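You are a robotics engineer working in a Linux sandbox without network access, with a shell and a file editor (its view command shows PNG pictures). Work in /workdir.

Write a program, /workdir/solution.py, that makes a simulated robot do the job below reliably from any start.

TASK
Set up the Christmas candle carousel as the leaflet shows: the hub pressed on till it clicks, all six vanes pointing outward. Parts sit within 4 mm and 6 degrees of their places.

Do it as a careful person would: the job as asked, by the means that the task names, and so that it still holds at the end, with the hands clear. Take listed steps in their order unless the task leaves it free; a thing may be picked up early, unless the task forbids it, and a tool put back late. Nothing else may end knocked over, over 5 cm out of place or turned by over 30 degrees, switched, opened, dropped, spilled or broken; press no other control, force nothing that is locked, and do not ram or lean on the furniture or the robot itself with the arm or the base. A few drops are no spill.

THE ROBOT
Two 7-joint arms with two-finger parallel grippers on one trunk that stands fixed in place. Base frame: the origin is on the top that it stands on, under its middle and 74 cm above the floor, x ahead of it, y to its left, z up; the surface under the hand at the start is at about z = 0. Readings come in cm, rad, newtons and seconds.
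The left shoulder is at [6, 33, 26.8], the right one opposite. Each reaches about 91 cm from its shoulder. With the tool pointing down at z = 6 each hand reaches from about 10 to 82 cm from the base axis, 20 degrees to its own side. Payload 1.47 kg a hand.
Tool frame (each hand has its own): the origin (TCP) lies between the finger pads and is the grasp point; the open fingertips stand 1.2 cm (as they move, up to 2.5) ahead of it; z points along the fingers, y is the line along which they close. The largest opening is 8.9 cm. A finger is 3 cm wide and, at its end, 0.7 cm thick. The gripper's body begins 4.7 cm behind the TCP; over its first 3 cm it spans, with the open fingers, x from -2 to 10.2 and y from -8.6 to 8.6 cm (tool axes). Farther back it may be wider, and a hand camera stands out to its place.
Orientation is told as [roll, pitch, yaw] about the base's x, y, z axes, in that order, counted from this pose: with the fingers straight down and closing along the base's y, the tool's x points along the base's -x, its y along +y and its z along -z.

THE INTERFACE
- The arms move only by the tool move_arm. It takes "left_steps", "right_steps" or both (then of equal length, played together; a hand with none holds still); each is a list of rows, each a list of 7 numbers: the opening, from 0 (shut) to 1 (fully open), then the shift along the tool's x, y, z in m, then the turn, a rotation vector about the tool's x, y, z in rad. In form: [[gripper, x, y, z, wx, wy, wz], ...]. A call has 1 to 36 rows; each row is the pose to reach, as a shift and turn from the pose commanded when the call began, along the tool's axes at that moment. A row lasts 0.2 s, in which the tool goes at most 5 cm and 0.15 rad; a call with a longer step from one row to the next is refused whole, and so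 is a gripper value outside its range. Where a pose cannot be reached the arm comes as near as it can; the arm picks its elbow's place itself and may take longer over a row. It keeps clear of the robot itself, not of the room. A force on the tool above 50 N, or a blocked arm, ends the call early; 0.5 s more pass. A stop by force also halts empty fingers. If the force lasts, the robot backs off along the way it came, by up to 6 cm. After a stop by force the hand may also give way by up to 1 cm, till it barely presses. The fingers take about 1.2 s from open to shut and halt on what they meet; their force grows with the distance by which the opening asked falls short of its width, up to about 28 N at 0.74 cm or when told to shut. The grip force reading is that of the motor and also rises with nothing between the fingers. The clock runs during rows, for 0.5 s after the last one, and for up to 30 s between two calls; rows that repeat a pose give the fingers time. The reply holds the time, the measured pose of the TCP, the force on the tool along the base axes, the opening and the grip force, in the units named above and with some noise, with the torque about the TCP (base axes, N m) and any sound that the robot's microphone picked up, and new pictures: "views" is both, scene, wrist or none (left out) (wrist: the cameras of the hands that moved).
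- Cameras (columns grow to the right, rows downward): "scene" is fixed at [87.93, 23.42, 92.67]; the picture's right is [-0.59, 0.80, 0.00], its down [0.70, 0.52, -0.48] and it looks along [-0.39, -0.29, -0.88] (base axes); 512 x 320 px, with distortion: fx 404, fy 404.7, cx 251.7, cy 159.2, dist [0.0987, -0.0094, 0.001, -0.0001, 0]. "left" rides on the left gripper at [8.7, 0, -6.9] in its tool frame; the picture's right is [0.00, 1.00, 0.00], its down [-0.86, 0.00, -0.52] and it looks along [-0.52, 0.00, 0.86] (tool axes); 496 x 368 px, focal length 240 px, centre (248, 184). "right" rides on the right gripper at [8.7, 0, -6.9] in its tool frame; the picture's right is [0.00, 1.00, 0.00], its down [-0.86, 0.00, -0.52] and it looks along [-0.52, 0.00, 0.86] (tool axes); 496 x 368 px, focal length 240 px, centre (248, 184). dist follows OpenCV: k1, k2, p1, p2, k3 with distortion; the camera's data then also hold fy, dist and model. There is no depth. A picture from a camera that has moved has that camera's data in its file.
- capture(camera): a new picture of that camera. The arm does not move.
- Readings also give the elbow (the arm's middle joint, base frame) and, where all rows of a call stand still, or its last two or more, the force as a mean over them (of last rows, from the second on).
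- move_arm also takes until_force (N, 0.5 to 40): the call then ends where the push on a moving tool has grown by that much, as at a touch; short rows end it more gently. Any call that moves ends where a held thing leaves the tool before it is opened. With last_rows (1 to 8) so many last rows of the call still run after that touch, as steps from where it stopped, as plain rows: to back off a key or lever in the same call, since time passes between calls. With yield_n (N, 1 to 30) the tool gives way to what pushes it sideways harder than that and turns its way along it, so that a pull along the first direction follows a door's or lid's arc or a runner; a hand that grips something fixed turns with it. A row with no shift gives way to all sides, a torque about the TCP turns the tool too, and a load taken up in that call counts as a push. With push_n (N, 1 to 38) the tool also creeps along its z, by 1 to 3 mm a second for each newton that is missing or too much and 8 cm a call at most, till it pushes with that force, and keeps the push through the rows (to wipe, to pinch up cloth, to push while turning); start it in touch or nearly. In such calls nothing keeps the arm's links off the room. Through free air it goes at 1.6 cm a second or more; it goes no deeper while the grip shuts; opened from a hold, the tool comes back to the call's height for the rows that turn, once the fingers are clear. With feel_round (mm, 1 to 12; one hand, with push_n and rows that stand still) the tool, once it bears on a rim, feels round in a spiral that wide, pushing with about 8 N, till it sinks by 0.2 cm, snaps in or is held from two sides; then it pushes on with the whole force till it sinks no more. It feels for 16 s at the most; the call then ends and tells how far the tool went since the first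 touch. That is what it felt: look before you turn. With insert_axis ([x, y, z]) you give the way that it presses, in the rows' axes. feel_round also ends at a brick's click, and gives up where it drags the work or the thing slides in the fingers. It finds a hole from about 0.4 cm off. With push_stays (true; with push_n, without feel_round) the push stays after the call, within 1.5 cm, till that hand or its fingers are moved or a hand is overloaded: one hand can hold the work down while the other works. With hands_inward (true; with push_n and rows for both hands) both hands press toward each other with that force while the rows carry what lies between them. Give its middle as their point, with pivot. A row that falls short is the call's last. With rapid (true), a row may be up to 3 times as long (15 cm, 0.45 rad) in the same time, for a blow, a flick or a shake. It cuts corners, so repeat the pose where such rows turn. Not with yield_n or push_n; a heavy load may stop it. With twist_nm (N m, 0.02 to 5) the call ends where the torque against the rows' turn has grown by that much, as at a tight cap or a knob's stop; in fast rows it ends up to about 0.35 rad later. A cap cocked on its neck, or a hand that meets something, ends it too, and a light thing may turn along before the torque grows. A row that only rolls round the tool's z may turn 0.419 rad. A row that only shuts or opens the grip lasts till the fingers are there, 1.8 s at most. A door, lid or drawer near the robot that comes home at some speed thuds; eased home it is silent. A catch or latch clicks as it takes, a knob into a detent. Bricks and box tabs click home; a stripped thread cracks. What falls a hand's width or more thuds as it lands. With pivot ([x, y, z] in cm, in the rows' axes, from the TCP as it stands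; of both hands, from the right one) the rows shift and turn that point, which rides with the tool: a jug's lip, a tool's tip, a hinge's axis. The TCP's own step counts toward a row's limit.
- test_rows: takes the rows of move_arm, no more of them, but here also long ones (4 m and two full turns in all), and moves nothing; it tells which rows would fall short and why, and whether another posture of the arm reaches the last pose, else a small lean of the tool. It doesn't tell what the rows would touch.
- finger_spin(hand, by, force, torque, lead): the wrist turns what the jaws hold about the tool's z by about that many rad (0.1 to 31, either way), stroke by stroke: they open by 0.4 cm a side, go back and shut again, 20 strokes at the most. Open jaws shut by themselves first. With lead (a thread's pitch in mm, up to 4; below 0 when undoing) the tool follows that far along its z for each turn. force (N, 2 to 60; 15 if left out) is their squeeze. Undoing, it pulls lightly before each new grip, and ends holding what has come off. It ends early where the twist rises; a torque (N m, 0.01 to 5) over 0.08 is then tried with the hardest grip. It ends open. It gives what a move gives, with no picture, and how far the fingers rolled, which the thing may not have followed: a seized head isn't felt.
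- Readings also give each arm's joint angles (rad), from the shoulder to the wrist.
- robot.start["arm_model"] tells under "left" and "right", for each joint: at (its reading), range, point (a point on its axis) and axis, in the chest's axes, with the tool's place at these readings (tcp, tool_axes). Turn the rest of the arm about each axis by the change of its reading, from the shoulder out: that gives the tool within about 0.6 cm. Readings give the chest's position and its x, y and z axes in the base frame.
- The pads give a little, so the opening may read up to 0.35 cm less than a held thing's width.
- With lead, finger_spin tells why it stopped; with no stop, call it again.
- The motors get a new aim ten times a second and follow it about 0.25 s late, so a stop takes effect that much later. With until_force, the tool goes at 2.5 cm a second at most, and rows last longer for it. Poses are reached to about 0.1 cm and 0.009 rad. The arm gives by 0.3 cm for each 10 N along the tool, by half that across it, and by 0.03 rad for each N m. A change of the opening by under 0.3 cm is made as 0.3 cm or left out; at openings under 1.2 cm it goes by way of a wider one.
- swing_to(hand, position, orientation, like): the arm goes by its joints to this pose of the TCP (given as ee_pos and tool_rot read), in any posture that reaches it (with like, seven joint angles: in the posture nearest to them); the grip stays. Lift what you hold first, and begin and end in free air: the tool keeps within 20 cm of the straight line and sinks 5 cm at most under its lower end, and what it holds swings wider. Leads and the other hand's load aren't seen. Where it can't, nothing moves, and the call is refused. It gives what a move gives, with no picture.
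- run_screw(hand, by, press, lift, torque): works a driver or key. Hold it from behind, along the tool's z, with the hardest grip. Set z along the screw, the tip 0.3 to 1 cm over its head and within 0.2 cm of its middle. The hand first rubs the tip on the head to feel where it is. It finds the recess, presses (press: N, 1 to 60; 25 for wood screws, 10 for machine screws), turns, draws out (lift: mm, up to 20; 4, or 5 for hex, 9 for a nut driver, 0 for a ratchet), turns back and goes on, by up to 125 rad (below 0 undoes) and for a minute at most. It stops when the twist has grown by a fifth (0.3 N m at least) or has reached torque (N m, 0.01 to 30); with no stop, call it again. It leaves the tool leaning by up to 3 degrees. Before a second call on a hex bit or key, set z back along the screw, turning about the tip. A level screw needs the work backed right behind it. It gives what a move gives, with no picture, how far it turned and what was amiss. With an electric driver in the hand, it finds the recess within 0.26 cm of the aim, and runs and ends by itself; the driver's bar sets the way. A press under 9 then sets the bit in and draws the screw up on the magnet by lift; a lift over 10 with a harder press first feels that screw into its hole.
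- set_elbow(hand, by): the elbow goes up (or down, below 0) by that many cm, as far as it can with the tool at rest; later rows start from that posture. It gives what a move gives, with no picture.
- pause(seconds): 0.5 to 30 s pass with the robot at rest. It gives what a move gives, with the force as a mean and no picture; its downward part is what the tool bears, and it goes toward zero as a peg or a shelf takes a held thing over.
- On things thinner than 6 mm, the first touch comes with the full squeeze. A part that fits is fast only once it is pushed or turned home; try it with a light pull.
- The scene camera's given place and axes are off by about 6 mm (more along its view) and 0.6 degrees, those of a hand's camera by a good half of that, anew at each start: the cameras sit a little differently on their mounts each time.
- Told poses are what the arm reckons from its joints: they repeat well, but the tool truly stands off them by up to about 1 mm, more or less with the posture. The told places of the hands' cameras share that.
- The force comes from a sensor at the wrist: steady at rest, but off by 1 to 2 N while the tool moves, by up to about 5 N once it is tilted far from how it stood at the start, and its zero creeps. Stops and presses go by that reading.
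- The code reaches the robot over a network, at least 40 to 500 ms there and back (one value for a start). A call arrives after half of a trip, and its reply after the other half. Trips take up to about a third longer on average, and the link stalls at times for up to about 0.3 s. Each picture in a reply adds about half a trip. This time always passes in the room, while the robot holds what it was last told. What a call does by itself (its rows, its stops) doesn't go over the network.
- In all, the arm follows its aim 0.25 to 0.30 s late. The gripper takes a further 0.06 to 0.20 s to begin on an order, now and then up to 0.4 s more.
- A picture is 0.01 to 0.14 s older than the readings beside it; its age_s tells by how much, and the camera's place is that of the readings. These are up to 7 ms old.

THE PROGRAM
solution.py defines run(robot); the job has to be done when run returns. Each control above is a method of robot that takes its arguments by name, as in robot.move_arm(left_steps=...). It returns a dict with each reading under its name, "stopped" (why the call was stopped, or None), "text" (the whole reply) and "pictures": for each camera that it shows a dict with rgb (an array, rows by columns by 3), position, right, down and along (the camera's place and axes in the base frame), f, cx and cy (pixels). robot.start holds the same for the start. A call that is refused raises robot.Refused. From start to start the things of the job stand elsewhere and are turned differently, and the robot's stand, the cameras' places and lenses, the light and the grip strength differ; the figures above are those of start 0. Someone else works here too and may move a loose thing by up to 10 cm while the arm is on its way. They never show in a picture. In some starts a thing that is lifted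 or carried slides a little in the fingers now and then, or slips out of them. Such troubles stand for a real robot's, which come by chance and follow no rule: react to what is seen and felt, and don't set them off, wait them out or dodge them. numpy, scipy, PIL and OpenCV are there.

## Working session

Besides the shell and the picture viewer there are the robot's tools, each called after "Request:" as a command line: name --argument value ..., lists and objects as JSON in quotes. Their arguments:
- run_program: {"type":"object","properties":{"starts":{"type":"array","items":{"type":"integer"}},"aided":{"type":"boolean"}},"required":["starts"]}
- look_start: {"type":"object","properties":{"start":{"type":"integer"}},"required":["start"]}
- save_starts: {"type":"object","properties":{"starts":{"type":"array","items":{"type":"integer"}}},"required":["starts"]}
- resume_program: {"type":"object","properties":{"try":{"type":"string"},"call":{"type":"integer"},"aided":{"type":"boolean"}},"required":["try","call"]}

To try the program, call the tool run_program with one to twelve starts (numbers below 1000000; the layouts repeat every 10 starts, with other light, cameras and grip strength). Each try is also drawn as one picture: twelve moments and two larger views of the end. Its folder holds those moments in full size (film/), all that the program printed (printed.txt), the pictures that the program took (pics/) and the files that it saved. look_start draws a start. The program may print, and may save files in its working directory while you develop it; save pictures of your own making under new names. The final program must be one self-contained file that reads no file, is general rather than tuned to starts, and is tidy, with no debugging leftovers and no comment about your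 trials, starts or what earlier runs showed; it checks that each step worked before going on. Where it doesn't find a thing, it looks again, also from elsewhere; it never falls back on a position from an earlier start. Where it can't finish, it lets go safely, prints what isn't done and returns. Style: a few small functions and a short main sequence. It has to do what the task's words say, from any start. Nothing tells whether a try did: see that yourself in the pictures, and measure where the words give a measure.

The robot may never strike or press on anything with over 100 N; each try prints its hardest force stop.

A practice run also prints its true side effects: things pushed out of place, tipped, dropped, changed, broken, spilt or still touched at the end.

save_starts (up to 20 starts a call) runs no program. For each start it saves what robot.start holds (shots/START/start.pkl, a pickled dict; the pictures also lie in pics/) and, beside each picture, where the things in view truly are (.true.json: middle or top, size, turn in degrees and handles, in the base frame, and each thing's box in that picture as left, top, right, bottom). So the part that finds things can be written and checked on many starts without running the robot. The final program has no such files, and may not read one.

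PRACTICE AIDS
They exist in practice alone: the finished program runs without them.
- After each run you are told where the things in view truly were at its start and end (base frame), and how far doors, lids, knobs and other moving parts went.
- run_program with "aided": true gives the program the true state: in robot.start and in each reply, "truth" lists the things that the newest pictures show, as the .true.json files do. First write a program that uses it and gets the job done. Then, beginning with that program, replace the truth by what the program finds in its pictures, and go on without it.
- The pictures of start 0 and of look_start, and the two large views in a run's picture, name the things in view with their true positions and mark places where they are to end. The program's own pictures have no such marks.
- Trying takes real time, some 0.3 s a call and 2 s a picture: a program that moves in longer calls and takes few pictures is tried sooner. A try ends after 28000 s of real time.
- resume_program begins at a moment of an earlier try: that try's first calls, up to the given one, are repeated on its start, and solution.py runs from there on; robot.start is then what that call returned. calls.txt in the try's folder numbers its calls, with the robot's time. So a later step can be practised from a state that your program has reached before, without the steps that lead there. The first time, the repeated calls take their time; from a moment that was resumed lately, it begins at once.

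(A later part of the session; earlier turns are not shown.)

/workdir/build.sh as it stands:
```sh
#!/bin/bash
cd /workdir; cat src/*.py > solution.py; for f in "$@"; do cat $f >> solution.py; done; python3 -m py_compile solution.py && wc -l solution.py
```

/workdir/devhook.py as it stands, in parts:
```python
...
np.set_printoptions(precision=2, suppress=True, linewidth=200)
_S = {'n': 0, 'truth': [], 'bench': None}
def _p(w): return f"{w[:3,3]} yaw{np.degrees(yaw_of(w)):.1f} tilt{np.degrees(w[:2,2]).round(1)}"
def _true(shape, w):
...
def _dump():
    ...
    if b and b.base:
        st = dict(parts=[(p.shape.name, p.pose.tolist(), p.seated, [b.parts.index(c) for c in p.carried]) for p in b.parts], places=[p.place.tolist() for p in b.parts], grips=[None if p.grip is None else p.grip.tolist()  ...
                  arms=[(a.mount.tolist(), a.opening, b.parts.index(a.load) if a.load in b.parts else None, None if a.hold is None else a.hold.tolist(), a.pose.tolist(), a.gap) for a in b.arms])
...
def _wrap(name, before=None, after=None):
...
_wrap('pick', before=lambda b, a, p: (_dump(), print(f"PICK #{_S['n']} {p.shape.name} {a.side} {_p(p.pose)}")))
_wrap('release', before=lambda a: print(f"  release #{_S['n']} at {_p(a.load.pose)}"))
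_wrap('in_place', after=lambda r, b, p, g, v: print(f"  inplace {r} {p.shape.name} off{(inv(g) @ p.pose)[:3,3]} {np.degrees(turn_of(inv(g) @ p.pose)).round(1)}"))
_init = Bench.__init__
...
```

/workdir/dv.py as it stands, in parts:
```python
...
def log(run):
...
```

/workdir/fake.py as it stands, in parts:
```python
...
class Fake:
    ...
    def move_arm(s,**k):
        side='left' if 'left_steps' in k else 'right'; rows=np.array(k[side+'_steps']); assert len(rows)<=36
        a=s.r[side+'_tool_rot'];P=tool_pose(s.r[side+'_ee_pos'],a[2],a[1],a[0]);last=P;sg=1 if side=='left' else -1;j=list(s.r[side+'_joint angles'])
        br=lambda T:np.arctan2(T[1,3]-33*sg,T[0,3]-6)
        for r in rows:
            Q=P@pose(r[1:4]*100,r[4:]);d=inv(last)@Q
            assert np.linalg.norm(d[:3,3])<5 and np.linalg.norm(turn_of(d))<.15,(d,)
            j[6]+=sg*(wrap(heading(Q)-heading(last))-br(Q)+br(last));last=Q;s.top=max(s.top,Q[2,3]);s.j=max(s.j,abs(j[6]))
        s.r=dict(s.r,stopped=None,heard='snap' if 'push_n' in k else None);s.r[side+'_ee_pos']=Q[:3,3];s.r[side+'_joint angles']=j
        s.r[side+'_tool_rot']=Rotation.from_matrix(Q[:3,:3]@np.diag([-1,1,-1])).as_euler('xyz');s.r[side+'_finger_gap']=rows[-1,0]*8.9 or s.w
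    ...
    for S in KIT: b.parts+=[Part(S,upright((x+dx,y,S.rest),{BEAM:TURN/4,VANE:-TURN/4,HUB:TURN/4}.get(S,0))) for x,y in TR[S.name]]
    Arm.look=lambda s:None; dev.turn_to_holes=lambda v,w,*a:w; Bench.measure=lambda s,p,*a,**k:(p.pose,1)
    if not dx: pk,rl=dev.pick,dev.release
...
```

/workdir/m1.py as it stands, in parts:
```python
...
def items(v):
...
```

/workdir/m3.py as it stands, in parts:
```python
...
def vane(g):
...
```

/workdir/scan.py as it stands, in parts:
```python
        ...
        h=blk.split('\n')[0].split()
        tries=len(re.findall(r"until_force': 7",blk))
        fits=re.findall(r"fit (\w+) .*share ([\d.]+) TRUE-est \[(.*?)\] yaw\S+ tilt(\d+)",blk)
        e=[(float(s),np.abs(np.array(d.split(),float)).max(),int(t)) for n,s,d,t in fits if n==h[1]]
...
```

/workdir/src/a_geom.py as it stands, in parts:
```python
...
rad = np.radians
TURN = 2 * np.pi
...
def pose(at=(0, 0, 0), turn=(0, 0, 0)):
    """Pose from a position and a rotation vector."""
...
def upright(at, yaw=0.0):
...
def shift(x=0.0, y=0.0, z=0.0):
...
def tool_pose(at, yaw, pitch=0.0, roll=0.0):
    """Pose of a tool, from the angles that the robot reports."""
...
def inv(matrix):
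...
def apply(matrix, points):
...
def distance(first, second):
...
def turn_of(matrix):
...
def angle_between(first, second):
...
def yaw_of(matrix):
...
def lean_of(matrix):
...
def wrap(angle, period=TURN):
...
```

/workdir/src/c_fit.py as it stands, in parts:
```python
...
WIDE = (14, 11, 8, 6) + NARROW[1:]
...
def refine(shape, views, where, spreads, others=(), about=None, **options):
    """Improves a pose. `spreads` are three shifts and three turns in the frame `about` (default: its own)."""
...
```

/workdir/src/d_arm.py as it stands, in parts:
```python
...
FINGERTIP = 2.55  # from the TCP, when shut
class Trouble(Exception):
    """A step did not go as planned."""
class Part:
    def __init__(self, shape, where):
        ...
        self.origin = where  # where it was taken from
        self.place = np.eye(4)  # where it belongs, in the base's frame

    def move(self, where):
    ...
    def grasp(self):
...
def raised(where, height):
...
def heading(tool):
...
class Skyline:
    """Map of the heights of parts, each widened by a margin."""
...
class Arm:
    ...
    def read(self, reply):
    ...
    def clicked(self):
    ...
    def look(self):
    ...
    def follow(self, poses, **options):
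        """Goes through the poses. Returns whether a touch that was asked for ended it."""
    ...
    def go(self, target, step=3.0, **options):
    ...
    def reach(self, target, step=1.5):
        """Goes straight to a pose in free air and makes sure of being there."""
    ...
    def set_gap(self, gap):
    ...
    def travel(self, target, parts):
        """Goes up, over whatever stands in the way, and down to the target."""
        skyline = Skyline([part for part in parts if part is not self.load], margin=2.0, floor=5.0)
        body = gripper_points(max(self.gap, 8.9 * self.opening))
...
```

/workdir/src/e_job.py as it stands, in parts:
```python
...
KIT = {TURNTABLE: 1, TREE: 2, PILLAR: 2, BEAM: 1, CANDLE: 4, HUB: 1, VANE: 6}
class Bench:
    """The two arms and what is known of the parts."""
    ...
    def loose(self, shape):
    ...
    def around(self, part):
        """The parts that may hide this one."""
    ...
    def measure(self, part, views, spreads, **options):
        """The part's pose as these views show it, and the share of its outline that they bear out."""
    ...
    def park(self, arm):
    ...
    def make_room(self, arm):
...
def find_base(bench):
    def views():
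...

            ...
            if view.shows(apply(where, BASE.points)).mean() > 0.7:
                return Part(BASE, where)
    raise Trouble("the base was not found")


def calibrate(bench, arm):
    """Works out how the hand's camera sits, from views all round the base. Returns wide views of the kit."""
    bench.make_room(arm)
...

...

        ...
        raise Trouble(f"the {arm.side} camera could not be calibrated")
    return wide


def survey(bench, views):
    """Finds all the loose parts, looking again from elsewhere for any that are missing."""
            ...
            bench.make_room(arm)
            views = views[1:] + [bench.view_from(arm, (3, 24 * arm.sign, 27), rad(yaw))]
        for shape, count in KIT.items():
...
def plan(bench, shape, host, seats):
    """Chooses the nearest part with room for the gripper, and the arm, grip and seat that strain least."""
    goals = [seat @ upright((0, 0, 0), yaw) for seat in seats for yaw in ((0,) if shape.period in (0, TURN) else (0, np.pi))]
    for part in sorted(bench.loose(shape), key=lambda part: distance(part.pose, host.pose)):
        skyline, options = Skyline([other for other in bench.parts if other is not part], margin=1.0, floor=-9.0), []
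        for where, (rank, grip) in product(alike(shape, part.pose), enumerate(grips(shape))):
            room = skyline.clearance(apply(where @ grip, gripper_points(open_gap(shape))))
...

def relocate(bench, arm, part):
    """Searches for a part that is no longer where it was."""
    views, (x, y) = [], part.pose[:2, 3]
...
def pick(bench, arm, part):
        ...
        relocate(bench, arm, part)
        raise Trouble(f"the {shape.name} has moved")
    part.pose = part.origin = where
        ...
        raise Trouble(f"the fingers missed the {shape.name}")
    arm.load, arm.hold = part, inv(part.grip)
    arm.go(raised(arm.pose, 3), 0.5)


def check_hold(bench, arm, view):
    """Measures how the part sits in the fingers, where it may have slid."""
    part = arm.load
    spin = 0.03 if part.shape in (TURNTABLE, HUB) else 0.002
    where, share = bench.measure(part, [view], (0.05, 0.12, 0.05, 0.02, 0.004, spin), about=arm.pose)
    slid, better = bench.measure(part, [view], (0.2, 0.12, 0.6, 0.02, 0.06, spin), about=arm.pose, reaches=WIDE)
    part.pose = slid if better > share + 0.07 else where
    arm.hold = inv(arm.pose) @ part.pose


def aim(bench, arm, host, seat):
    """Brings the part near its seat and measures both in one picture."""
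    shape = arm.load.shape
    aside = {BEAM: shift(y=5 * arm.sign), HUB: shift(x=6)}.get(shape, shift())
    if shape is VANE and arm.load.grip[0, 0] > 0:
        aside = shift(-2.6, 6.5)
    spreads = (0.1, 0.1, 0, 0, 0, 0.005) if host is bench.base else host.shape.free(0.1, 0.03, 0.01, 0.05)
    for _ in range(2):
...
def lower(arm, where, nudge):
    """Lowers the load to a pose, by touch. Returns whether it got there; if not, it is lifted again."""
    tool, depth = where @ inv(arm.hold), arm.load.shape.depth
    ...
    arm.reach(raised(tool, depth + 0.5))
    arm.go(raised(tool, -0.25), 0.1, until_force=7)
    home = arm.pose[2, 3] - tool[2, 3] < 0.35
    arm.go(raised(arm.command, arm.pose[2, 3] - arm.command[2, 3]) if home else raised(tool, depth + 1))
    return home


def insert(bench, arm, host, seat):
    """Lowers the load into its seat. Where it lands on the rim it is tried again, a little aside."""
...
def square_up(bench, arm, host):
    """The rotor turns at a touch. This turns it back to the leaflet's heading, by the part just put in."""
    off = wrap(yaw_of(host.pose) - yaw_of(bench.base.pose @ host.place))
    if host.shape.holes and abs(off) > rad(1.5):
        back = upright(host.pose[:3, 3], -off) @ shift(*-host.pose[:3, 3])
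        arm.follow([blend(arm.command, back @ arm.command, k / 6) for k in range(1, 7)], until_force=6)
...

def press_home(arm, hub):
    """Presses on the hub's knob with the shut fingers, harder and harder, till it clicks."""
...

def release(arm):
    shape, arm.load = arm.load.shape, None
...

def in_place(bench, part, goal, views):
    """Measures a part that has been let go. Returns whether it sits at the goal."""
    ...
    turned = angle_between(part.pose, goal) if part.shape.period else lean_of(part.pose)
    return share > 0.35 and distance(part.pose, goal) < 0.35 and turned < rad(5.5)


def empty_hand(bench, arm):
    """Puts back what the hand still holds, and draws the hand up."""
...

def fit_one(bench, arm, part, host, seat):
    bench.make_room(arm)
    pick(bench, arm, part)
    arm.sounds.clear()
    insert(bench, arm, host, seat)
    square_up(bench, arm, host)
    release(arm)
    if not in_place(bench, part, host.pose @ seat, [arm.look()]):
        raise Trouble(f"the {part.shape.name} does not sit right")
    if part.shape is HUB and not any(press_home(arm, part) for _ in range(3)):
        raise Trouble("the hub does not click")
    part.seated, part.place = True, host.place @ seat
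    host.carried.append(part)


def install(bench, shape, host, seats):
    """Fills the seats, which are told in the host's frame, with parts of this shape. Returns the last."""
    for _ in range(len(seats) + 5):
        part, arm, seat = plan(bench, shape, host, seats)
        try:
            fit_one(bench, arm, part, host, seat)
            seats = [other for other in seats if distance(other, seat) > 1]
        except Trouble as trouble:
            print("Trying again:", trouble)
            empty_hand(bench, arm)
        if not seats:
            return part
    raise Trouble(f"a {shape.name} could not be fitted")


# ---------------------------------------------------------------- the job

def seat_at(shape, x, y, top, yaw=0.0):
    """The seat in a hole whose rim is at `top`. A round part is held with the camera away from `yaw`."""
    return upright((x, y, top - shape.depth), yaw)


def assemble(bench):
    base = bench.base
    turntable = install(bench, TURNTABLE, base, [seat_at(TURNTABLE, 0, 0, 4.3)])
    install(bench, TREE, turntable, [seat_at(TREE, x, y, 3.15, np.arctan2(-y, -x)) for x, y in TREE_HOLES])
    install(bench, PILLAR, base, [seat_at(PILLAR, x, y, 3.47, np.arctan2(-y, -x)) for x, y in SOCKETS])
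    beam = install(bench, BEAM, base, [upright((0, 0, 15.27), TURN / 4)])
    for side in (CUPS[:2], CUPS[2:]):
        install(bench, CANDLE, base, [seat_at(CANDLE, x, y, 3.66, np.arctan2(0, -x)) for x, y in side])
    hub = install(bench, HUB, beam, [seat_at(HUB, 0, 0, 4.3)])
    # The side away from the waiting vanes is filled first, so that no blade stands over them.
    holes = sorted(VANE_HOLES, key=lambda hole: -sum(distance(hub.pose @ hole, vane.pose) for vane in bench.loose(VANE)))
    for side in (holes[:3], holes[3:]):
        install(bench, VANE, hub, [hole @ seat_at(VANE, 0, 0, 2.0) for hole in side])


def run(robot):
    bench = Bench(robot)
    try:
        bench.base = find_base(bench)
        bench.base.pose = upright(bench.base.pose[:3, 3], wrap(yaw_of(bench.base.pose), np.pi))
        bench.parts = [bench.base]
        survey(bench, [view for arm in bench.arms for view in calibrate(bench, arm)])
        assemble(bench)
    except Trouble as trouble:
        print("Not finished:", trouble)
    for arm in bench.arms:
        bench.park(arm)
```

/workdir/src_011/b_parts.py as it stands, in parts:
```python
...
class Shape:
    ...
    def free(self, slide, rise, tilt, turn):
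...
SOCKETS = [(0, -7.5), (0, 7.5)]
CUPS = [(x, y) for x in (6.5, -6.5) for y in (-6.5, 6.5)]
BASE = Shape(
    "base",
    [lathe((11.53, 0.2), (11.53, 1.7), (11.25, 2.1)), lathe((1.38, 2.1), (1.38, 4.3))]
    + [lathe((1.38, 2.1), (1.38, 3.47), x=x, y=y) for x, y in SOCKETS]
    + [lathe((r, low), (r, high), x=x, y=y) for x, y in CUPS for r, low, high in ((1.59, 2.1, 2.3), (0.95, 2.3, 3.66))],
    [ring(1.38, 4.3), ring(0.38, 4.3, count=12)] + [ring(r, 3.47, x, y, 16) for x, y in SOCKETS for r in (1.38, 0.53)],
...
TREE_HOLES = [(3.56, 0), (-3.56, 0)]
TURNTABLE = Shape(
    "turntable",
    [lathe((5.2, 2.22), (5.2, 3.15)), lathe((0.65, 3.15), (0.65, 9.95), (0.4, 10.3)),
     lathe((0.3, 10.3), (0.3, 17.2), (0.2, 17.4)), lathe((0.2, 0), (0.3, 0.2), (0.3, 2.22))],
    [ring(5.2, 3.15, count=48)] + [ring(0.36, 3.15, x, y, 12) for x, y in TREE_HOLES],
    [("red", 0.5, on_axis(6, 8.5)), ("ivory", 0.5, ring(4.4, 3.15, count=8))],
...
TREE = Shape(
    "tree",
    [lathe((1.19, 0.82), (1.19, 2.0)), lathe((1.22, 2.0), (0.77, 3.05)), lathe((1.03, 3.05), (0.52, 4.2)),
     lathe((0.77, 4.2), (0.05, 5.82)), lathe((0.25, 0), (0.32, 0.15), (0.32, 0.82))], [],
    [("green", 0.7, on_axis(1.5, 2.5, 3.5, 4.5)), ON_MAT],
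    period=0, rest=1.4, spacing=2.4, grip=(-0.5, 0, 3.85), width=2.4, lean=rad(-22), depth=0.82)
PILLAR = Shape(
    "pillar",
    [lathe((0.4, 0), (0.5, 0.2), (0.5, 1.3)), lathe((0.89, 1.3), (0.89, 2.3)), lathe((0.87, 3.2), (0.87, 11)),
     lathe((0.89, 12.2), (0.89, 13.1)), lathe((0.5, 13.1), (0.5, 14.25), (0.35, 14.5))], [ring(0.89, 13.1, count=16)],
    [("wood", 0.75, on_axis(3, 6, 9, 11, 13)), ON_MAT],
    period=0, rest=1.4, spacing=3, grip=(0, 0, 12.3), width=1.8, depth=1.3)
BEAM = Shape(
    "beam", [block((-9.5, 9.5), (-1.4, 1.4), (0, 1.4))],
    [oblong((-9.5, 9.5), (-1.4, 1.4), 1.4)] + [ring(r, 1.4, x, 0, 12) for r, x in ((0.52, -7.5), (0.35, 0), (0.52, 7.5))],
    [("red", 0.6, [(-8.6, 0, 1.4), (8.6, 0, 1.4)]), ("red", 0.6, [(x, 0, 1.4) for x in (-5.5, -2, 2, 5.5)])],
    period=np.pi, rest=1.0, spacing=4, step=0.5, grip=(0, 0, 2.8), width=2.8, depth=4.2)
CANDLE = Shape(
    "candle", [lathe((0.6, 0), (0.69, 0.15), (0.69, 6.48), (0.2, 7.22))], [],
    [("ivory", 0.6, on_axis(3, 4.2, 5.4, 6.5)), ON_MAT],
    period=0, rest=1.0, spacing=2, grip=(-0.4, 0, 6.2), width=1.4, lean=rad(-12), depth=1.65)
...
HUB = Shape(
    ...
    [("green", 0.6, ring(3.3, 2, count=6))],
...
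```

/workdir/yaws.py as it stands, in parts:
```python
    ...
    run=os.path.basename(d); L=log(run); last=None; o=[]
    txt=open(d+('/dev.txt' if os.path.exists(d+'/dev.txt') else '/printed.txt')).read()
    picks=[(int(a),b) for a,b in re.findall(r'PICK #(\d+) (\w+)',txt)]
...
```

View /workdir/start0/pics/000_scene.png

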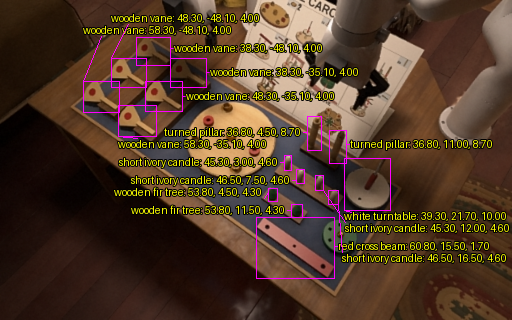

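```bash
cd /workdir && cat > t_stat.py <<'E'
from dv import *
import re,collections,sys
R=sys.argv[1]
T=collections.defaultdict(list);S=collections.defaultdict(list)
for f in sorted(glob.glob(f'runs/{R}*/')):
    txt=open(f+('dev.txt' if os.path.exists(f+'dev.txt') else 'printed.txt')).read()
    for blk in txt.split('PICK ')[1:]:
        nm=blk.split()[1]
        l=[x for x in blk.split('\n') if "until_force': 7" in x]
        if l and 'inplace True' in blk: T[nm].append(('touch' in l[-1], float(re.findall(r'F\[(.*?)\]',l[-1])[0].replace(',',' ').split()[2])))
        if 'inplace True' in blk:
            s=[float(x) for n,x in re.findall(r"fit (\w+) .*share ([\d.]+)",blk) if n==nm]
            S[nm].append((s[0],min(s[1:-1]),s[-1]))
for k in T: print(k,len(T[k]),'touch',sum(t for t,_ in T[k]),'Fz',np.percentile([f for _,f in T[k]],[0,50,100]),'shares min/med pick,hold,placed',np.min(S[k],0),np.median(S[k],0))
def seg(a,b,c,d):
    P=np.linspace(a,b,40)[:,None];Q=np.linspace(c,d,60)[None]
    return np.linalg.norm(P-Q,axis=2).min()
for f in sorted(glob.glob(f'runs/{R}*/')):
    L=log(f[5:-1]);out=[]
    for side,sg in(('left',1),('right',-1)):
        best=(99,)
        for n,(name,kw,r) in L.items():
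            if side+'_elbow' not in r: continue
            e=np.array(r[side+'_elbow']);a=r[side+'_tool_rot'];w=apply(tool_pose(r[side+'_ee_pos'],a[2],a[1],a[0]),(0,0,-24.7))
            d=min(seg(np.array([6,33*sg,26.8]),e,np.array([19.5,-41,31]),np.array([19.5,18,31])),seg(e,w,np.array([19.5,-41,31]),np.array([19.5,18,31])))
            if d<best[0]: best=(round(d,1),n,e.round().tolist(),np.round(r[side+'_ee_pos']).tolist())
        out.append(best)
    print(f[5:-1],out)
E
python3 t_stat.py 013; grep -n "el\[" runs/010_start0/printed.txt | grep -iv "touch" | grep -i "block\|lean\|arm" | head
```

```text
turntable 12 touch 0 Fz [2.5  3.05 4.4 ] shares min/med pick,hold,placed [0.85 0.57 0.58] [0.87  0.69  0.755]
tree 24 touch 1 Fz [1.   4.85 6.  ] shares min/med pick,hold,placed [0.57 0.42 0.62] [0.75 0.57 0.73]
pillar 24 touch 0 Fz [2.5  4.05 4.9 ] shares min/med pick,hold,placed [0.5  0.57 0.61] [0.7  0.63 0.71]
beam 12 touch 0 Fz [2.5 2.9 4. ] shares min/med pick,hold,placed [0.92 0.75 0.78] [0.95  0.8   0.855]
candle 38 touch 3 Fz [0.5  4.05 5.9 ] shares min/med pick,hold,placed [0.53 0.09 0.35] [0.68 0.71 0.65]
hub 5 touch 0 Fz [3.7 4.2 5.3] shares min/med pick,hold,placed [0.7  0.52 0.77] [0.75 0.53 0.81]
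vane 30 touch 6 Fz [-0.2  4.5  6.1] shares min/med pick,hold,placed [0.71 0.52 0.49] [0.78  0.625 0.705]
013_start10 [(np.float64(10.5), 68, [22.0, 18.0, 47.0], [48.0, -0.0, 13.0]), (np.float64(7.9), 154, [24.0, -26.0, 49.0], [54.0, -7.0, 9.0])]
013_start11 [(np.float64(7.8), 9, [23.0, 15.0, 44.0], [54.0, -13.0, 25.0]), (np.float64(6.1), 154, [27.0, -24.0, 46.0], [59.0, -7.0, 9.0])]
013_start12 [(np.float64(10.6), 5, [18.0, 14.0, 47.0], [49.0, -14.0, 14.0]), (np.float64(8.0), 153, [24.0, -25.0, 49.0], [54.0, -7.0, 9.0])]
013_start13 [(np.float64(10.7), 5, [20.0, 16.0, 47.0], [49.0, -14.0, 14.0]), (np.float64(7.4), 156, [25.0, -28.0, 49.0], [54.0, -7.0, 9.0])]
013_start14 [(np.float64(8.7), 50, [22.0, 16.0, 45.0], [49.0, -4.0, 16.0]), (np.float64(7.8), 65, [22.0, -16.0, 46.0], [54.0, 11.0, 5.0])]
013_start3 [(np.float64(10.5), 5, [20.0, 16.0, 47.0], [49.0, -14.0, 14.0]), (np.float64(7.6), 155, [25.0, -28.0, 49.0], [54.0, -7.0, 9.0])]
013_start4 [(np.float64(10.1), 5, [18.0, 14.0, 46.0], [50.0, -14.0, 14.0]), (np.float64(8.0), 166, [24.0, -25.0, 49.0], [54.0, -7.0, 9.0])]
013_start5 [(np.float64(9.0), 50, [23.0, 17.0, 45.0], [49.0, -4.0, 16.0]), (np.float64(8.1), 65, [21.0, -15.0, 46.0], [54.0, 11.0, 5.0])]
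013_start6 [(np.float64(10.6), 68, [23.0, 19.0, 47.0], [49.0, -0.0, 13.0]), (np.float64(8.0), 156, [24.0, -25.0, 49.0], [54.0, -7.0, 9.0])]
013_start7 [(np.float64(10.7), 5, [19.0, 15.0, 47.0], [49.0, -13.0, 14.0]), (np.float64(8.4), 294, [24.0, -32.0, 51.0], [58.0, -45.0, 6.0])]
013_start8 [(np.float64(10.3), 68, [22.0, 17.0, 46.0], [48.0, -0.0, 13.0]), (np.float64(7.9), 154, [24.0, -25.0, 49.0], [54.0, -7.0, 9.0])]
013_start9 [(np.float64(4.1), 50, [27.0, 15.0, 37.0], [54.0, -4.0, 16.0]), (np.float64(5.9), 66, [23.0, -14.0, 42.0], [59.0, 11.0, 5.0])]
```

```bash
cd /workdir && grep -n "^PICK\|release" runs/013_start9/printed.txt | head -20; sed -n '48,52p;64,68p' runs/013_start9/calls.txt | cut -c1-200; grep -n "el\[" runs/010_start0/printed.txt | grep -v "until_force\|push_n" | cut -c1-400 | head; timeout 560 python3 t_leaf.py
```

```text
4:PICK #28 turntable left [44.36 21.65  1.3 ] yaw179.8 tilt[0. 0.]
12:  release #39 at [ 51.86 -13.53   3.14] yaw-179.9 tilt[-0.2 -0.2]
15:PICK #42 tree left [58.87  4.48  1.4 ] yaw-90.0 tilt[0. 0.]
25:  release #56 at [ 48.26 -13.55   5.56] yaw0.3 tilt[ 0.2 -0.3]
28:PICK #61 tree right [58.84 11.45  1.4 ] yaw90.0 tilt[0. 0.]
37:  release #73 at [ 55.41 -13.57   5.51] yaw-179.2 tilt[0.3 0.2]
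40:PICK #76 pillar right [41.83  4.5   1.4 ] yaw150.0 tilt[0. 0.]
49:  release #88 at [ 51.92 -21.06   3.15] yaw89.8 tilt[-0.1  0. ]
52:PICK #91 pillar right [41.79 10.98  1.4 ] yaw-90.0 tilt[0. 0.]
61:  release #104 at [51.85 -6.04  3.12] yaw-90.1 tilt[-0.1 -0. ]
64:PICK #108 beam left [65.83 15.48  1.  ] yaw90.0 tilt[0. 0.]
73:  release #120 at [ 51.85 -13.47  16.25] yaw89.8 tilt[-0.1 -0. ]
76:PICK #124 candle right [50.33  2.96  1.  ] yaw-60.0 tilt[0. 0.]
86:  release #137 at [ 58.32 -20.08   2.97] yaw179.8 tilt[-0.1 -0. ]
89:PICK #140 candle right [ 34.51 -26.01   1.  ] yaw180.0 tilt[0. 0.]
93:PICK #145 candle right [50.29 11.95  1.  ] yaw120.0 tilt[0. 0.]
102:  release #157 at [58.33 -7.05  2.96] yaw179.7 tilt[-0.1 -0.1]
105:PICK #161 candle left [51.49 16.44  1.  ] yaw30.0 tilt[0. 0.]
114:  release #173 at [45.37 -6.97  3.01] yaw-0.3 tilt[-0.2  0.1]
48 123.0 s move_arm
49 125.2 s move_arm
50 130.1 s move_arm
51 135.2 s move_arm
52 140.8 s move_arm
64 168.5 s move_arm
65 171.1 s move_arm
66 172.8 s move_arm
67 175.1 s move_arm
68 178.9 s move_arm
[30.103 -5.3   -0.034 42.168  8.629  0.499  0.2  ] [[26.7, 15.9, 7.8], [25.3, -26.2, 7.8]]
[30.265 -5.372 -0.037 42.375  8.48   0.51   0.2  ] [[26.9, 16.0, 7.6], [25.3, -26.4, 7.6]]
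[30.314 -5.466 -0.038 42.363  8.46   0.511  0.2  ] [[27.0, 15.9, 7.6], [25.4, -26.5, 7.6]]
0 144 [30.53 -5.57 -0.03 42.36  9.49  0.51  0.2 ] [[26.6, 15.8, 8.5], [25.2, -26.6, 8.5]]
1 215 [ 33.11 -19.77  -0.04  42.36   8.63   0.51   0.2 ] [[29.8, 1.6, 7.7], [27.9, -40.7, 7.7]]
2 158 [29.6  -3.18  0.05 42.36  5.39  0.51  0.2 ] [[25.9, 17.8, 4.9], [28.1, -24.5, 4.9]]
3 115 [31.11 -3.43 -0.02 42.36  9.91  0.51  0.2 ] [[26.6, 17.8, 8.8], [25.9, -24.5, 8.8]]
4 146 [30.23 -4.41 -0.03 42.36  3.77  0.51  0.2 ] [[29.0, 16.8, 3.5], [27.7, -25.5, 3.5]]
5 155 [31.34 -8.97 -0.   42.36  9.74  0.51  0.2 ] [[26.7, 12.2, 8.7], [26.5, -30.1, 8.7]]
6 156 [28.92 -4.83 -0.05 42.36 14.02  0.51  0.2 ] [[23.2, 16.7, 12.4], [21.0, -25.6, 12.4]]
7 118 [26.86 -5.36  0.02 42.36  8.99  0.51  0.2 ] [[22.0, 15.7, 8.0], [22.9, -26.6, 8.0]]
8 143 [31.95 -3.21 -0.01 42.36  9.98  0.51  0.2 ] [[27.4, 18.0, 8.9], [26.8, -24.3, 8.9]]
9 253 [ 34.13 -14.76   0.02  42.36  10.3    0.51   0.2 ] [[28.8, 6.3, 9.2], [29.4, -36.0, 9.2]]
11 221 [ 33.67 -19.8   -0.04  42.36   1.92   0.51   0.2 ] [[33.6, 1.4, 1.9], [31.9, -40.9, 1.9]]
15 140 [30.98 -9.28 -0.01 42.36  9.21  0.51  0.2 ] [[26.6, 11.9, 8.2], [26.3, -30.4, 8.2]]
19 157 [ 32.99 -15.26  -0.02  42.36   7.26   0.51   0.2 ] [[29.9, 6.0, 6.5], [29.0, -36.4, 6.5]]
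21 144 [ 32.25 -18.11  -0.04  42.36   9.91   0.51   0.2 ] [[28.2, 3.3, 8.8], [26.6, -39.1, 8.8]]
25 178 [30.53 -9.65 -0.03 42.36  9.45  0.51  0.2 ] [[26.6, 11.7, 8.4], [25.2, -30.7, 8.4]]
```

```bash
cd /workdir && rm -rf src_013 && cp -r src src_013 && python3 - <<'E'
import re
def sub(f,a,b,n=1):
    s=open(f).read(); assert s.count(a)==n,(f,a,s.count(a)); open(f,'w').write(s.replace(a,b))
D,J='src/d_arm.py','src/e_job.py'
sub(D,"        self.place = np.eye(4)  # where it belongs, in the base's frame\n","        self.failures = 0\n")
sub(D,"margin=2.0, floor=5.0","margin=2.0, floor=8.5")
sub(J,"from views all round the base. Returns wide views of the kit.","from views all round the base. Returns the views.")
sub(J,"    return wide\n","    return close + wide\n")
sub(J,"views = views[1:] + [bench","views = views + [bench")
sub(J,'''    for part in sorted(bench.loose(shape), key=lambda part: distance(part.pose, host.pose)):
        skyline, options = Skyline([other for other in bench.parts if other is not part], margin=1.0, floor=-9.0), []
''','''    parts = sorted(bench.loose(shape), key=lambda part: (part.failures, distance(part.pose, host.pose)))
    for margin, part in product((1.0, 0.25), parts):
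        skyline, options = Skyline([other for other in bench.parts if other is not part], margin, floor=-9.0), []
''')
sub(J,'''        relocate(bench, arm, part)
        raise Trouble(f"the {shape.name} has moved")''','''        raise Trouble(f"the {shape.name} has moved")''')
sub(J,'''    arm.load, arm.hold = part, inv(part.grip)
''','''    x, _, z = (inv(arm.pose) @ part.grasp())[:3, 3]
    arm.load, arm.hold = part, shift(x, 0, z) @ inv(part.grip)
''')
s=open(J).read()
a=s.index('def check_hold');b=s.index('def aim(')
s=s[:a]+'''def check_hold(bench, arm, view):
    """Measures how the part sits in the fingers, where it may have slid down or swung between the pads."""
    part, pads = arm.load, arm.pose @ shift(z=1.2)
    spin = 0.03 if part.shape in (TURNTABLE, HUB) else 0.002
    where, share = bench.measure(part, [view], (0.05, 0.12, 0.05, 0.02, 0.004, spin), about=arm.pose)
    guesses = [raised(pads @ pose(turn=(0, swing, 0)) @ inv(pads) @ where, -slide)
               for slide, swing in product((0, 0.7), rad([0, -8, 8, -17, 17]))]
    slid, better = max((refine(part.shape, [view], guess, (0.06, 0.12, 0.5, 0.02, 0.08, spin), bench.around(part),
                               about=pads, reaches=WIDE[2:]) for guess in guesses), key=lambda fit: fit[1])
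    if better > share + 0.1 and (distance(slid, where) > 0.25 or angle_between(slid, where) > rad(3.5)):
        where, share = slid, better
    if share < 0.25:
        raise Trouble(f"the {part.shape.name} is not held as it should be")
    part.pose, arm.hold = where, inv(arm.pose) @ where


'''+s[b:]
open(J,'w').write(s)
sub(J,'''    arm.go(raised(tool, -0.25), 0.1, until_force=7)
    home = arm.pose[2, 3] - tool[2, 3] < 0.35
    arm.go(raised(arm.command, arm.pose[2, 3] - arm.command[2, 3]) if home else raised(tool, depth + 1))
    return home
''','''    if arm.go(raised(tool, -0.8), 0.1, until_force=6) and arm.pose[2, 3] - tool[2, 3] < 0.35:
        return True
    arm.go(raised(tool, depth + 1))
    return False
''')
sub(J,"Returns whether it got there; if not, it is lifted again.","Returns whether it came to rest there; if not, it is lifted again.")
sub(J,'''    off = wrap(yaw_of(host.pose) - yaw_of(bench.base.pose @ host.place))
    if host.shape.holes and abs(off) > rad(1.5):
''','''    off = wrap(yaw_of(host.pose) - yaw_of(bench.base.pose) - TURN / 4 * (host.shape is HUB), host.shape.period)
    if host.shape.holes and abs(off) > rad(1.5):
''')
s=open(J).read()
a=s.index('def press_home');b=s.index('def release(')
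s=s[:a]+s[b:]
a=s.index('def fit_one');b=s.index('# ---------------------------------------------------------------- the job')
s=s[:a]+'''def fit_one(bench, arm, part, host, seat):
    bench.make_room(arm)
    pick(bench, arm, part)
    arm.sounds.clear()
    insert(bench, arm, host, seat)
    square_up(bench, arm, host)
    release(arm)
    if not in_place(bench, part, host.pose @ seat, [arm.look()]):
        raise Trouble(f"the {part.shape.name} does not sit right")
    part.seated = True
    host.carried.append(part)


def install(bench, shape, host, seats):
    """Fills the seats, which are told in the host's frame, with parts of this shape. Returns the last."""
    for _ in range(len(seats) + 5):
        part, arm, seat = plan(bench, shape, host, seats)
        try:
            fit_one(bench, arm, part, host, seat)
            seats = [other for other in seats if distance(other, seat) > 1]
        except Trouble as trouble:
            print("Trying again:", trouble)
            empty_hand(bench, arm)
            if distance(part.pose, host.pose @ seat) > 1.5:
                part.failures += 1
                relocate(bench, arm, part)
        if not seats:
            return part
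    raise Trouble(f"a {shape.name} could not be fitted")


def press_home(bench, hub):
    """Presses on the hub's knob with the shut fingers, harder and harder, till it clicks."""
    arm = min(bench.arms, key=lambda arm: distance(arm.pose, hub.pose))
    on_knob = tool_pose(apply(hub.pose, (0, 0, HUB.height + FINGERTIP)), heading(arm.pose))
    for _ in range(3):
        arm.reach(raised(on_knob, 1))
        arm.set_gap(0)
        arm.go(raised(on_knob, -1), 0.1, until_force=6)
        for force in (15, 25, 33, 38, 38):
            if not arm.clicked():
                arm.follow([arm.command] * 8, push_n=force)
        arm.go(raised(on_knob, 4), 0.5)
        if arm.clicked():
            return print("The hub has clicked.")
    raise Trouble("the hub does not click")


'''+s[b:]
a=s.index('def assemble')
s=s[:a]+'''def assemble(bench):
    base = bench.base
    turntable = install(bench, TURNTABLE, base, [seat_at(TURNTABLE, 0, 0, 4.3)])
    tree = install(bench, TREE, turntable, [seat_at(TREE, x, y, 3.15, np.arctan2(-y, -x)) for x, y in TREE_HOLES])
    install(bench, PILLAR, base, [seat_at(PILLAR, x, y, 3.47, np.arctan2(-y, -x)) for x, y in SOCKETS])
    beam = install(bench, BEAM, base, [upright((0, 0, 15.27), TURN / 4)])
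    for side in (CUPS[:2], CUPS[2:]):
        install(bench, CANDLE, base, [seat_at(CANDLE, x, y, 3.66, np.arctan2(0, -x)) for x, y in side])
    # The hub turns with the trees once it is on, so it is set square to them.
    x, y = (inv(beam.pose) @ tree.pose)[:2, 3]
    hub = install(bench, HUB, beam, [seat_at(HUB, 0, 0, 4.3, np.arctan2(x, -y))])
    press_home(bench, hub)
    # The side away from the waiting vanes is filled first, so that no blade stands over them.
    holes = sorted(VANE_HOLES, key=lambda hole: -sum(distance(hub.pose @ hole, vane.pose) for vane in bench.loose(VANE)))
    for side in (holes[:3], holes[3:]):
        install(bench, VANE, hub, [hole @ seat_at(VANE, 0, 0, 2.0) for hole in side])


def withdraw(bench):
    """Leaves both hands empty and clear of the carousel."""
    for arm in bench.arms:
        try:
            if arm.load:
                empty_hand(bench, arm)
            bench.park(arm)
        except Trouble as trouble:
            print(f"The {arm.side} arm could not be parked:", trouble)


def run(robot):
    bench = Bench(robot)
    try:
        bench.base = find_base(bench)
        bench.parts = [bench.base]
        survey(bench, [view for arm in bench.arms for view in calibrate(bench, arm)])
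        assemble(bench)
        print("The carousel is set up.")
    except Trouble as trouble:
        fitted = [part.shape for part in bench.parts if part.seated]
        missing = [f"{count - fitted.count(shape)} x {shape.name}" for shape, count in KIT.items() if fitted.count(shape) < count]
        print(f"Not finished: {trouble}. Still to be fitted: {', '.join(missing)}.")
    withdraw(bench)
'''
open(J,'w').write(s)
sub(J,"                return Part(BASE, where)\n","                return Part(BASE, upright(where[:3, 3], wrap(yaw_of(where), np.pi)))\n")
sub(J,"share > 0.35 and distance","share > 0.4 and distance")
# dev hook
H='devhook.py'
sub(H," places=[p.place.tolist() for p in b.parts],","")
sub(H,"_S = {'n': 0,","""import builtins as _b
def print(*a):
    with open('dev.txt', 'a') as f: _b.print(*a, file=f)
    if str(a[0]).startswith(('Trying', 'Not fin', 'The ', 'cpu')): _b.print(f"#{_S['n']}", *a)
_S = {'n': 0,""")
sub(H,"_wrap('release',","_wrap('check_hold', after=lambda r, b, a, v: print(f\"  hold #{_S['n']} {(a.hold @ a.load.grip)[:3,3]} {np.degrees(turn_of(a.hold @ a.load.grip)).round(1)}\" + _true(a.load.shape, a.load.pose)))\n_wrap('relocate', after=lambda r, b, a, p: print(f\"  relocated #{_S['n']} {p.shape.name} {_p(p.pose)}\" + _true(p.shape, p.pose)))\n_wrap('release',")
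E
sed -i "s/until_force': 7/until_force': 6/" scan.py t_stat.py; cat dev.py; ./build.sh && python3 fake.py
```

```text
import sys,glob,os,json,pickle
from tools import load,sheet,tri,onz
ns={}
for f in sorted(glob.glob('/workdir/src/*.py')): exec(compile(open(f).read(),f,'exec'),globals())
CAMREL=np.eye(4); CAMREL[:3,:3]=np.column_stack([(0,1,0),(-.8558,0,-.5173),(-.5173,0,.8558)]); CAMREL[:3,3]=(8.68,0,-6.97)
class Sh:
    def __init__(s,solids,marks=()): s.solids=[Solid(c) for c in solids]; s.marks=list(marks)
def mkview(path,mount,gap=8.9):
    c=load(path); v=View(c,mount,None); v.path=path
    if 'scene' not in path:
        v.tool=v.told@inv(CAMREL); v.fingers=finger_solids(gap)
    return v
def draw(view,items,scale=3,pad=12,size=None,gain=1.0):
    im=np.clip((view.picture['rgb'][:,:,::-1]/255.)**(1/gain)*255,0,255).astype(np.uint8)
    im=cv2.resize(im,None,fx=scale,fy=scale,interpolation=cv2.INTER_CUBIC); allp=[]
    for it in items:
        p,n=outline(view,*it); uv=(view.project(apply(it[1],p))+.5)*scale-.5; allp.append(uv)
        for u in uv: cv2.circle(im,(int(round(u[0])),int(round(u[1]))),1 if scale>3 else 0,(255,255,0),-1)
    uv=np.vstack(allp)
    if len(uv)==0: return im[:50,:50]
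    a=np.maximum(uv.min(0)-pad*scale,0).astype(int);b=(uv.max(0)+pad*scale).astype(int)
    im=im[a[1]:b[1],a[0]:b[0]]
    if size:
        k=min(size[0]/im.shape[1],size[1]/im.shape[0]); im=cv2.resize(im,None,fx=k,fy=k,interpolation=cv2.INTER_AREA if k<1 else cv2.INTER_CUBIC)
    return im
def rect(view,origin,ux,uy,xr,yr,ppc=40,gain=1.6,lab=(0,0)):
    xs=np.arange(xr[0],xr[1],1/ppc);ys=np.arange(yr[1],yr[0],-1/ppc)
    P=np.array(origin)+xs[None,:,None]*np.array(ux)+ys[:,None,None]*np.array(uy)
    uv=view.project(P).astype(np.float32)
    im=cv2.remap(np.ascontiguousarray(view.picture['rgb'][:,:,::-1]),uv[...,0],uv[...,1],cv2.INTER_CUBIC)
    im=np.clip((im/255.)**(1/gain)*255,0,255).astype(np.uint8)
    for y in range(int(np.ceil(yr[0])),int(yr[1])+1):
        r=int((yr[1]-y)*ppc); cv2.putText(im,str(y),(0,r+4),0,.4,(0,255,255))
        for x in range(int(np.ceil(xr[0])),int(xr[1])+1): cv2.circle(im,(int((x-xr[0])*ppc),r),1,(255,255,0) if x else (0,255,0),-1)
    return im
def side(view,xy,z0,xr,yr,**k):
    d=np.r_[np.array(xy)-view.camera()[:2,3],0];d/=np.linalg.norm(d)
    return rect(view,(*xy,z0),np.cross(d,(0,0,1)),(0,0,1),xr,yr,**k)
def row(ims,out):
    h=max(i.shape[0] for i in ims); cv2.imwrite(out,np.hstack([np.pad(i,((0,h-i.shape[0]),(0,4),(0,0))) for i in ims]))
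np.set_printoptions(precision=3,suppress=True,linewidth=160)
1003 solution.py
turntable left [39.3 21.7 19.3] yaw 180 str 39 tw 0.3 -> Traceback (most recent call last):
  File "/workdir/fake.py", line 28, in <module>
    assemble(b);print(R.n,R.t)
    ~~~~~~~~^^^
  File "/workdir/src/e_job.py", line 324, in assemble
    turntable = install(bench, TURNTABLE, base, [seat_at(TURNTABLE, 0, 0, 4.3)])
  File "/workdir/src/e_job.py", line 285, in install
    fit_one(bench, arm, part, host, seat)
    ~~~~~~~^^^^^^^^^^^^^^^^^^^^^^^^^^^^^^
  File "/workdir/src/e_job.py", line 271, in fit_one
    insert(bench, arm, host, seat)
    ~~~~~~^^^^^^^^^^^^^^^^^^^^^^^^
  File "/workdir/src/e_job.py", line 228, in insert
    aim(bench, arm, host, seat)
    ~~~^^^^^^^^^^^^^^^^^^^^^^^^
  File "/workdir/src/e_job.py", line 206, in aim
    return check_hold(bench, arm, view)
  File "/workdir/src/e_job.py", line 184, in check_hold
    slid, better = max((refine(part.shape, [view], guess, (0.06, 0.12, 0.5, 0.02, 0.08, spin), bench.around(part),
                   ~~~^^^^^^^^^^^^^^^^^^^^^^^^^^^^^^^^^^^^^^^^^^^^^^^^^^^^^^^^^^^^^^^^^^^^^^^^^^^^^^^^^^^^^^^^^^^^
                               about=pads, reaches=WIDE[2:]) for guess in guesses), key=lambda fit: fit[1])
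                               ^^^^^^^^^^^^^^^^^^^^^^^^^^^^^^^^^^^^^^^^^^^^^^^^^^^^^^^^^^^^^^^^^^^^^^^^^^^^
  File "/workdir/src/e_job.py", line 184, in <genexpr>
    slid, better = max((refine(part.shape, [view], guess, (0.06, 0.12, 0.5, 0.02, 0.08, spin), bench.around(part),
                        ~~~~~~^^^^^^^^^^^^^^^^^^^^^^^^^^^^^^^^^^^^^^^^^^^^^^^^^^^^^^^^^^^^^^^^^^^^^^^^^^^^^^^^^^^^
                               about=pads, reaches=WIDE[2:]) for guess in guesses), key=lambda fit: fit[1])
                               ^^^^^^^^^^^^^^^^^^^^^^^^^^^^^
  File "/workdir/src/c_fit.py", line 155, in refine
    values, share = adjust(lambda values: [(view, shape, moved(values), others) for view in views],
                    ~~~~~~^^^^^^^^^^^^^^^^^^^^^^^^^^^^^^^^^^^^^^^^^^^^^^^^^^^^^^^^^^^^^^^^^^^^^^^^^
                           np.zeros(6), spreads, **options)
                           ^^^^^^^^^^^^^^^^^^^^^^^^^^^^^^^^
  File "/workdir/src/c_fit.py", line 123, in adjust
    edges = [outline(*sight) for sight in sights(values)]
             ~~~~~~~^^^^^^^^
  File "/workdir/src/c_fit.py", line 83, in outline
    loops = [solid.corners[cv2.convexHull(view.project(apply(where, solid.corners)).astype(np.float32),
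                                          ^^^^^^^^^^^^
AttributeError: 'NoneType' object has no attribute 'project'
```

```bash
cd /workdir && python3 - <<'E'
def sub(f,a,b,n=1):
    s=open(f).read(); assert s.count(a)==n,(f,a,s.count(a)); open(f,'w').write(s.replace(a,b))
J='src/e_job.py'
s=open(J).read()
a=s.index('def in_place');b=s.index('def empty_hand')
s=s[:a]+'''def in_place(bench, arm, part, goal):
    """Whether a part that has been let go sits at the goal. In doubt it is looked at again from aside."""
    above = arm.pose
    for aside in (0, 4, -4):
        if aside:
            arm.travel(above @ shift(y=aside), bench.parts)
        where, share = bench.measure(part, [arm.look()], part.shape.free(0.1, 0.1, 0.015, 0.04))
        if share > 0.4:
            part.pose = where
            turned = angle_between(where, goal) if part.shape.period else lean_of(where)
            if distance(where, goal) < 0.35 and turned < rad(5.5):
                return True
    return False


'''+s[b:]
open(J,'w').write(s)
sub(J,'''    if not in_place(bench, part, host.pose @ seat, [arm.look()]):
        raise Trouble(f"the {part.shape.name} does not sit right")
    part.seated = True
    host.carried.append(part)
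''','''    part.seated = in_place(bench, arm, part, host.pose @ seat)
''')
sub(J,'''            seats = [other for other in seats if distance(other, seat) > 1]
        except Trouble as trouble:
            print("Trying again:", trouble)
            empty_hand(bench, arm)
            if distance(part.pose, host.pose @ seat) > 1.5:
                part.failures += 1
                relocate(bench, arm, part)
        if not seats:
''','''        except Trouble as trouble:
            print("Trying again:", trouble)
            part.failures += 1
            empty_hand(bench, arm)
            relocate(bench, arm, part)
        if part.seated:
            host.carried.append(part)
            seats = [other for other in seats if distance(other, seat) > 1]
        if not seats:
''')
sub(J,'''    for margin, part in product((1.0, 0.25), parts):
''','''    in_the_way = [part for part, seat in product(parts, seats) if distance(part.pose, host.pose @ seat) < 1.5]
    for margin, part in product((1.0, 0.25), in_the_way or parts):
''')
H='devhook.py'
sub(H,"after=lambda r, b, p, g, v:","after=lambda r, b, a, p, g:")
sub('fake.py',"Arm.look=lambda s:None;","Arm.look=lambda s:None; dev.check_hold=lambda *a:None;")
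sub('fake.py',"        for r in rows:\n","        stop=None\n        for r in rows:\n")
sub('fake.py',"s.r=dict(s.r,stopped=None,","s.r=dict(s.r,stopped='as much as was asked' if k.get('until_force')==6 and abs(rows[0,1:4]).max()<.0011 and len(rows)<36 and len(rows)>8 else None,")
E
./build.sh && python3 fake.py
```

```text
1010 solution.py
turntable left [39.3 21.7 19.3] yaw 180 str 39 tw 0.3 -> Trying again: the turntable does not go in
[39.3 21.9 19.5] yaw 180 str 39 tw 0.3 top 30 j 0.9Traceback (most recent call last):
  File "/workdir/src/e_job.py", line 291, in install
    fit_one(bench, arm, part, host, seat)
    ~~~~~~~^^^^^^^^^^^^^^^^^^^^^^^^^^^^^^
  File "/workdir/src/e_job.py", line 280, in fit_one
    insert(bench, arm, host, seat)
    ~~~~~~^^^^^^^^^^^^^^^^^^^^^^^^
  File "/workdir/src/e_job.py", line 232, in insert
    raise Trouble(f"the {arm.load.shape.name} does not go in")
dev.Trouble: the turntable does not go in

During handling of the above exception, another exception occurred:

Traceback (most recent call last):
  File "/workdir/fake.py", line 29, in <module>
    assemble(b);print(R.n,R.t)
    ~~~~~~~~^^^
  File "/workdir/src/e_job.py", line 331, in assemble
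    turntable = install(bench, TURNTABLE, base, [seat_at(TURNTABLE, 0, 0, 4.3)])
  File "/workdir/src/e_job.py", line 296, in install
    relocate(bench, arm, part)
    ~~~~~~~~^^^^^^^^^^^^^^^^^^
  File "/workdir/src/e_job.py", line 146, in relocate
    for where in search(part.shape, views, (x, y), (reach, reach), len(known) + 1):
                 ~~~~~~^^^^^^^^^^^^^^^^^^^^^^^^^^^^^^^^^^^^^^^^^^^^^^^^^^^^^^^^^^^
  File "/workdir/src/c_fit.py", line 214, in search
    score = colour_scores(views, spots, colour, points)
  File "/workdir/src/c_fit.py", line 184, in colour_scores
    pixels = view.project(placed_points(spots, points))
             ^^^^^^^^^^^^
AttributeError: 'NoneType' object has no attribute 'project'
```

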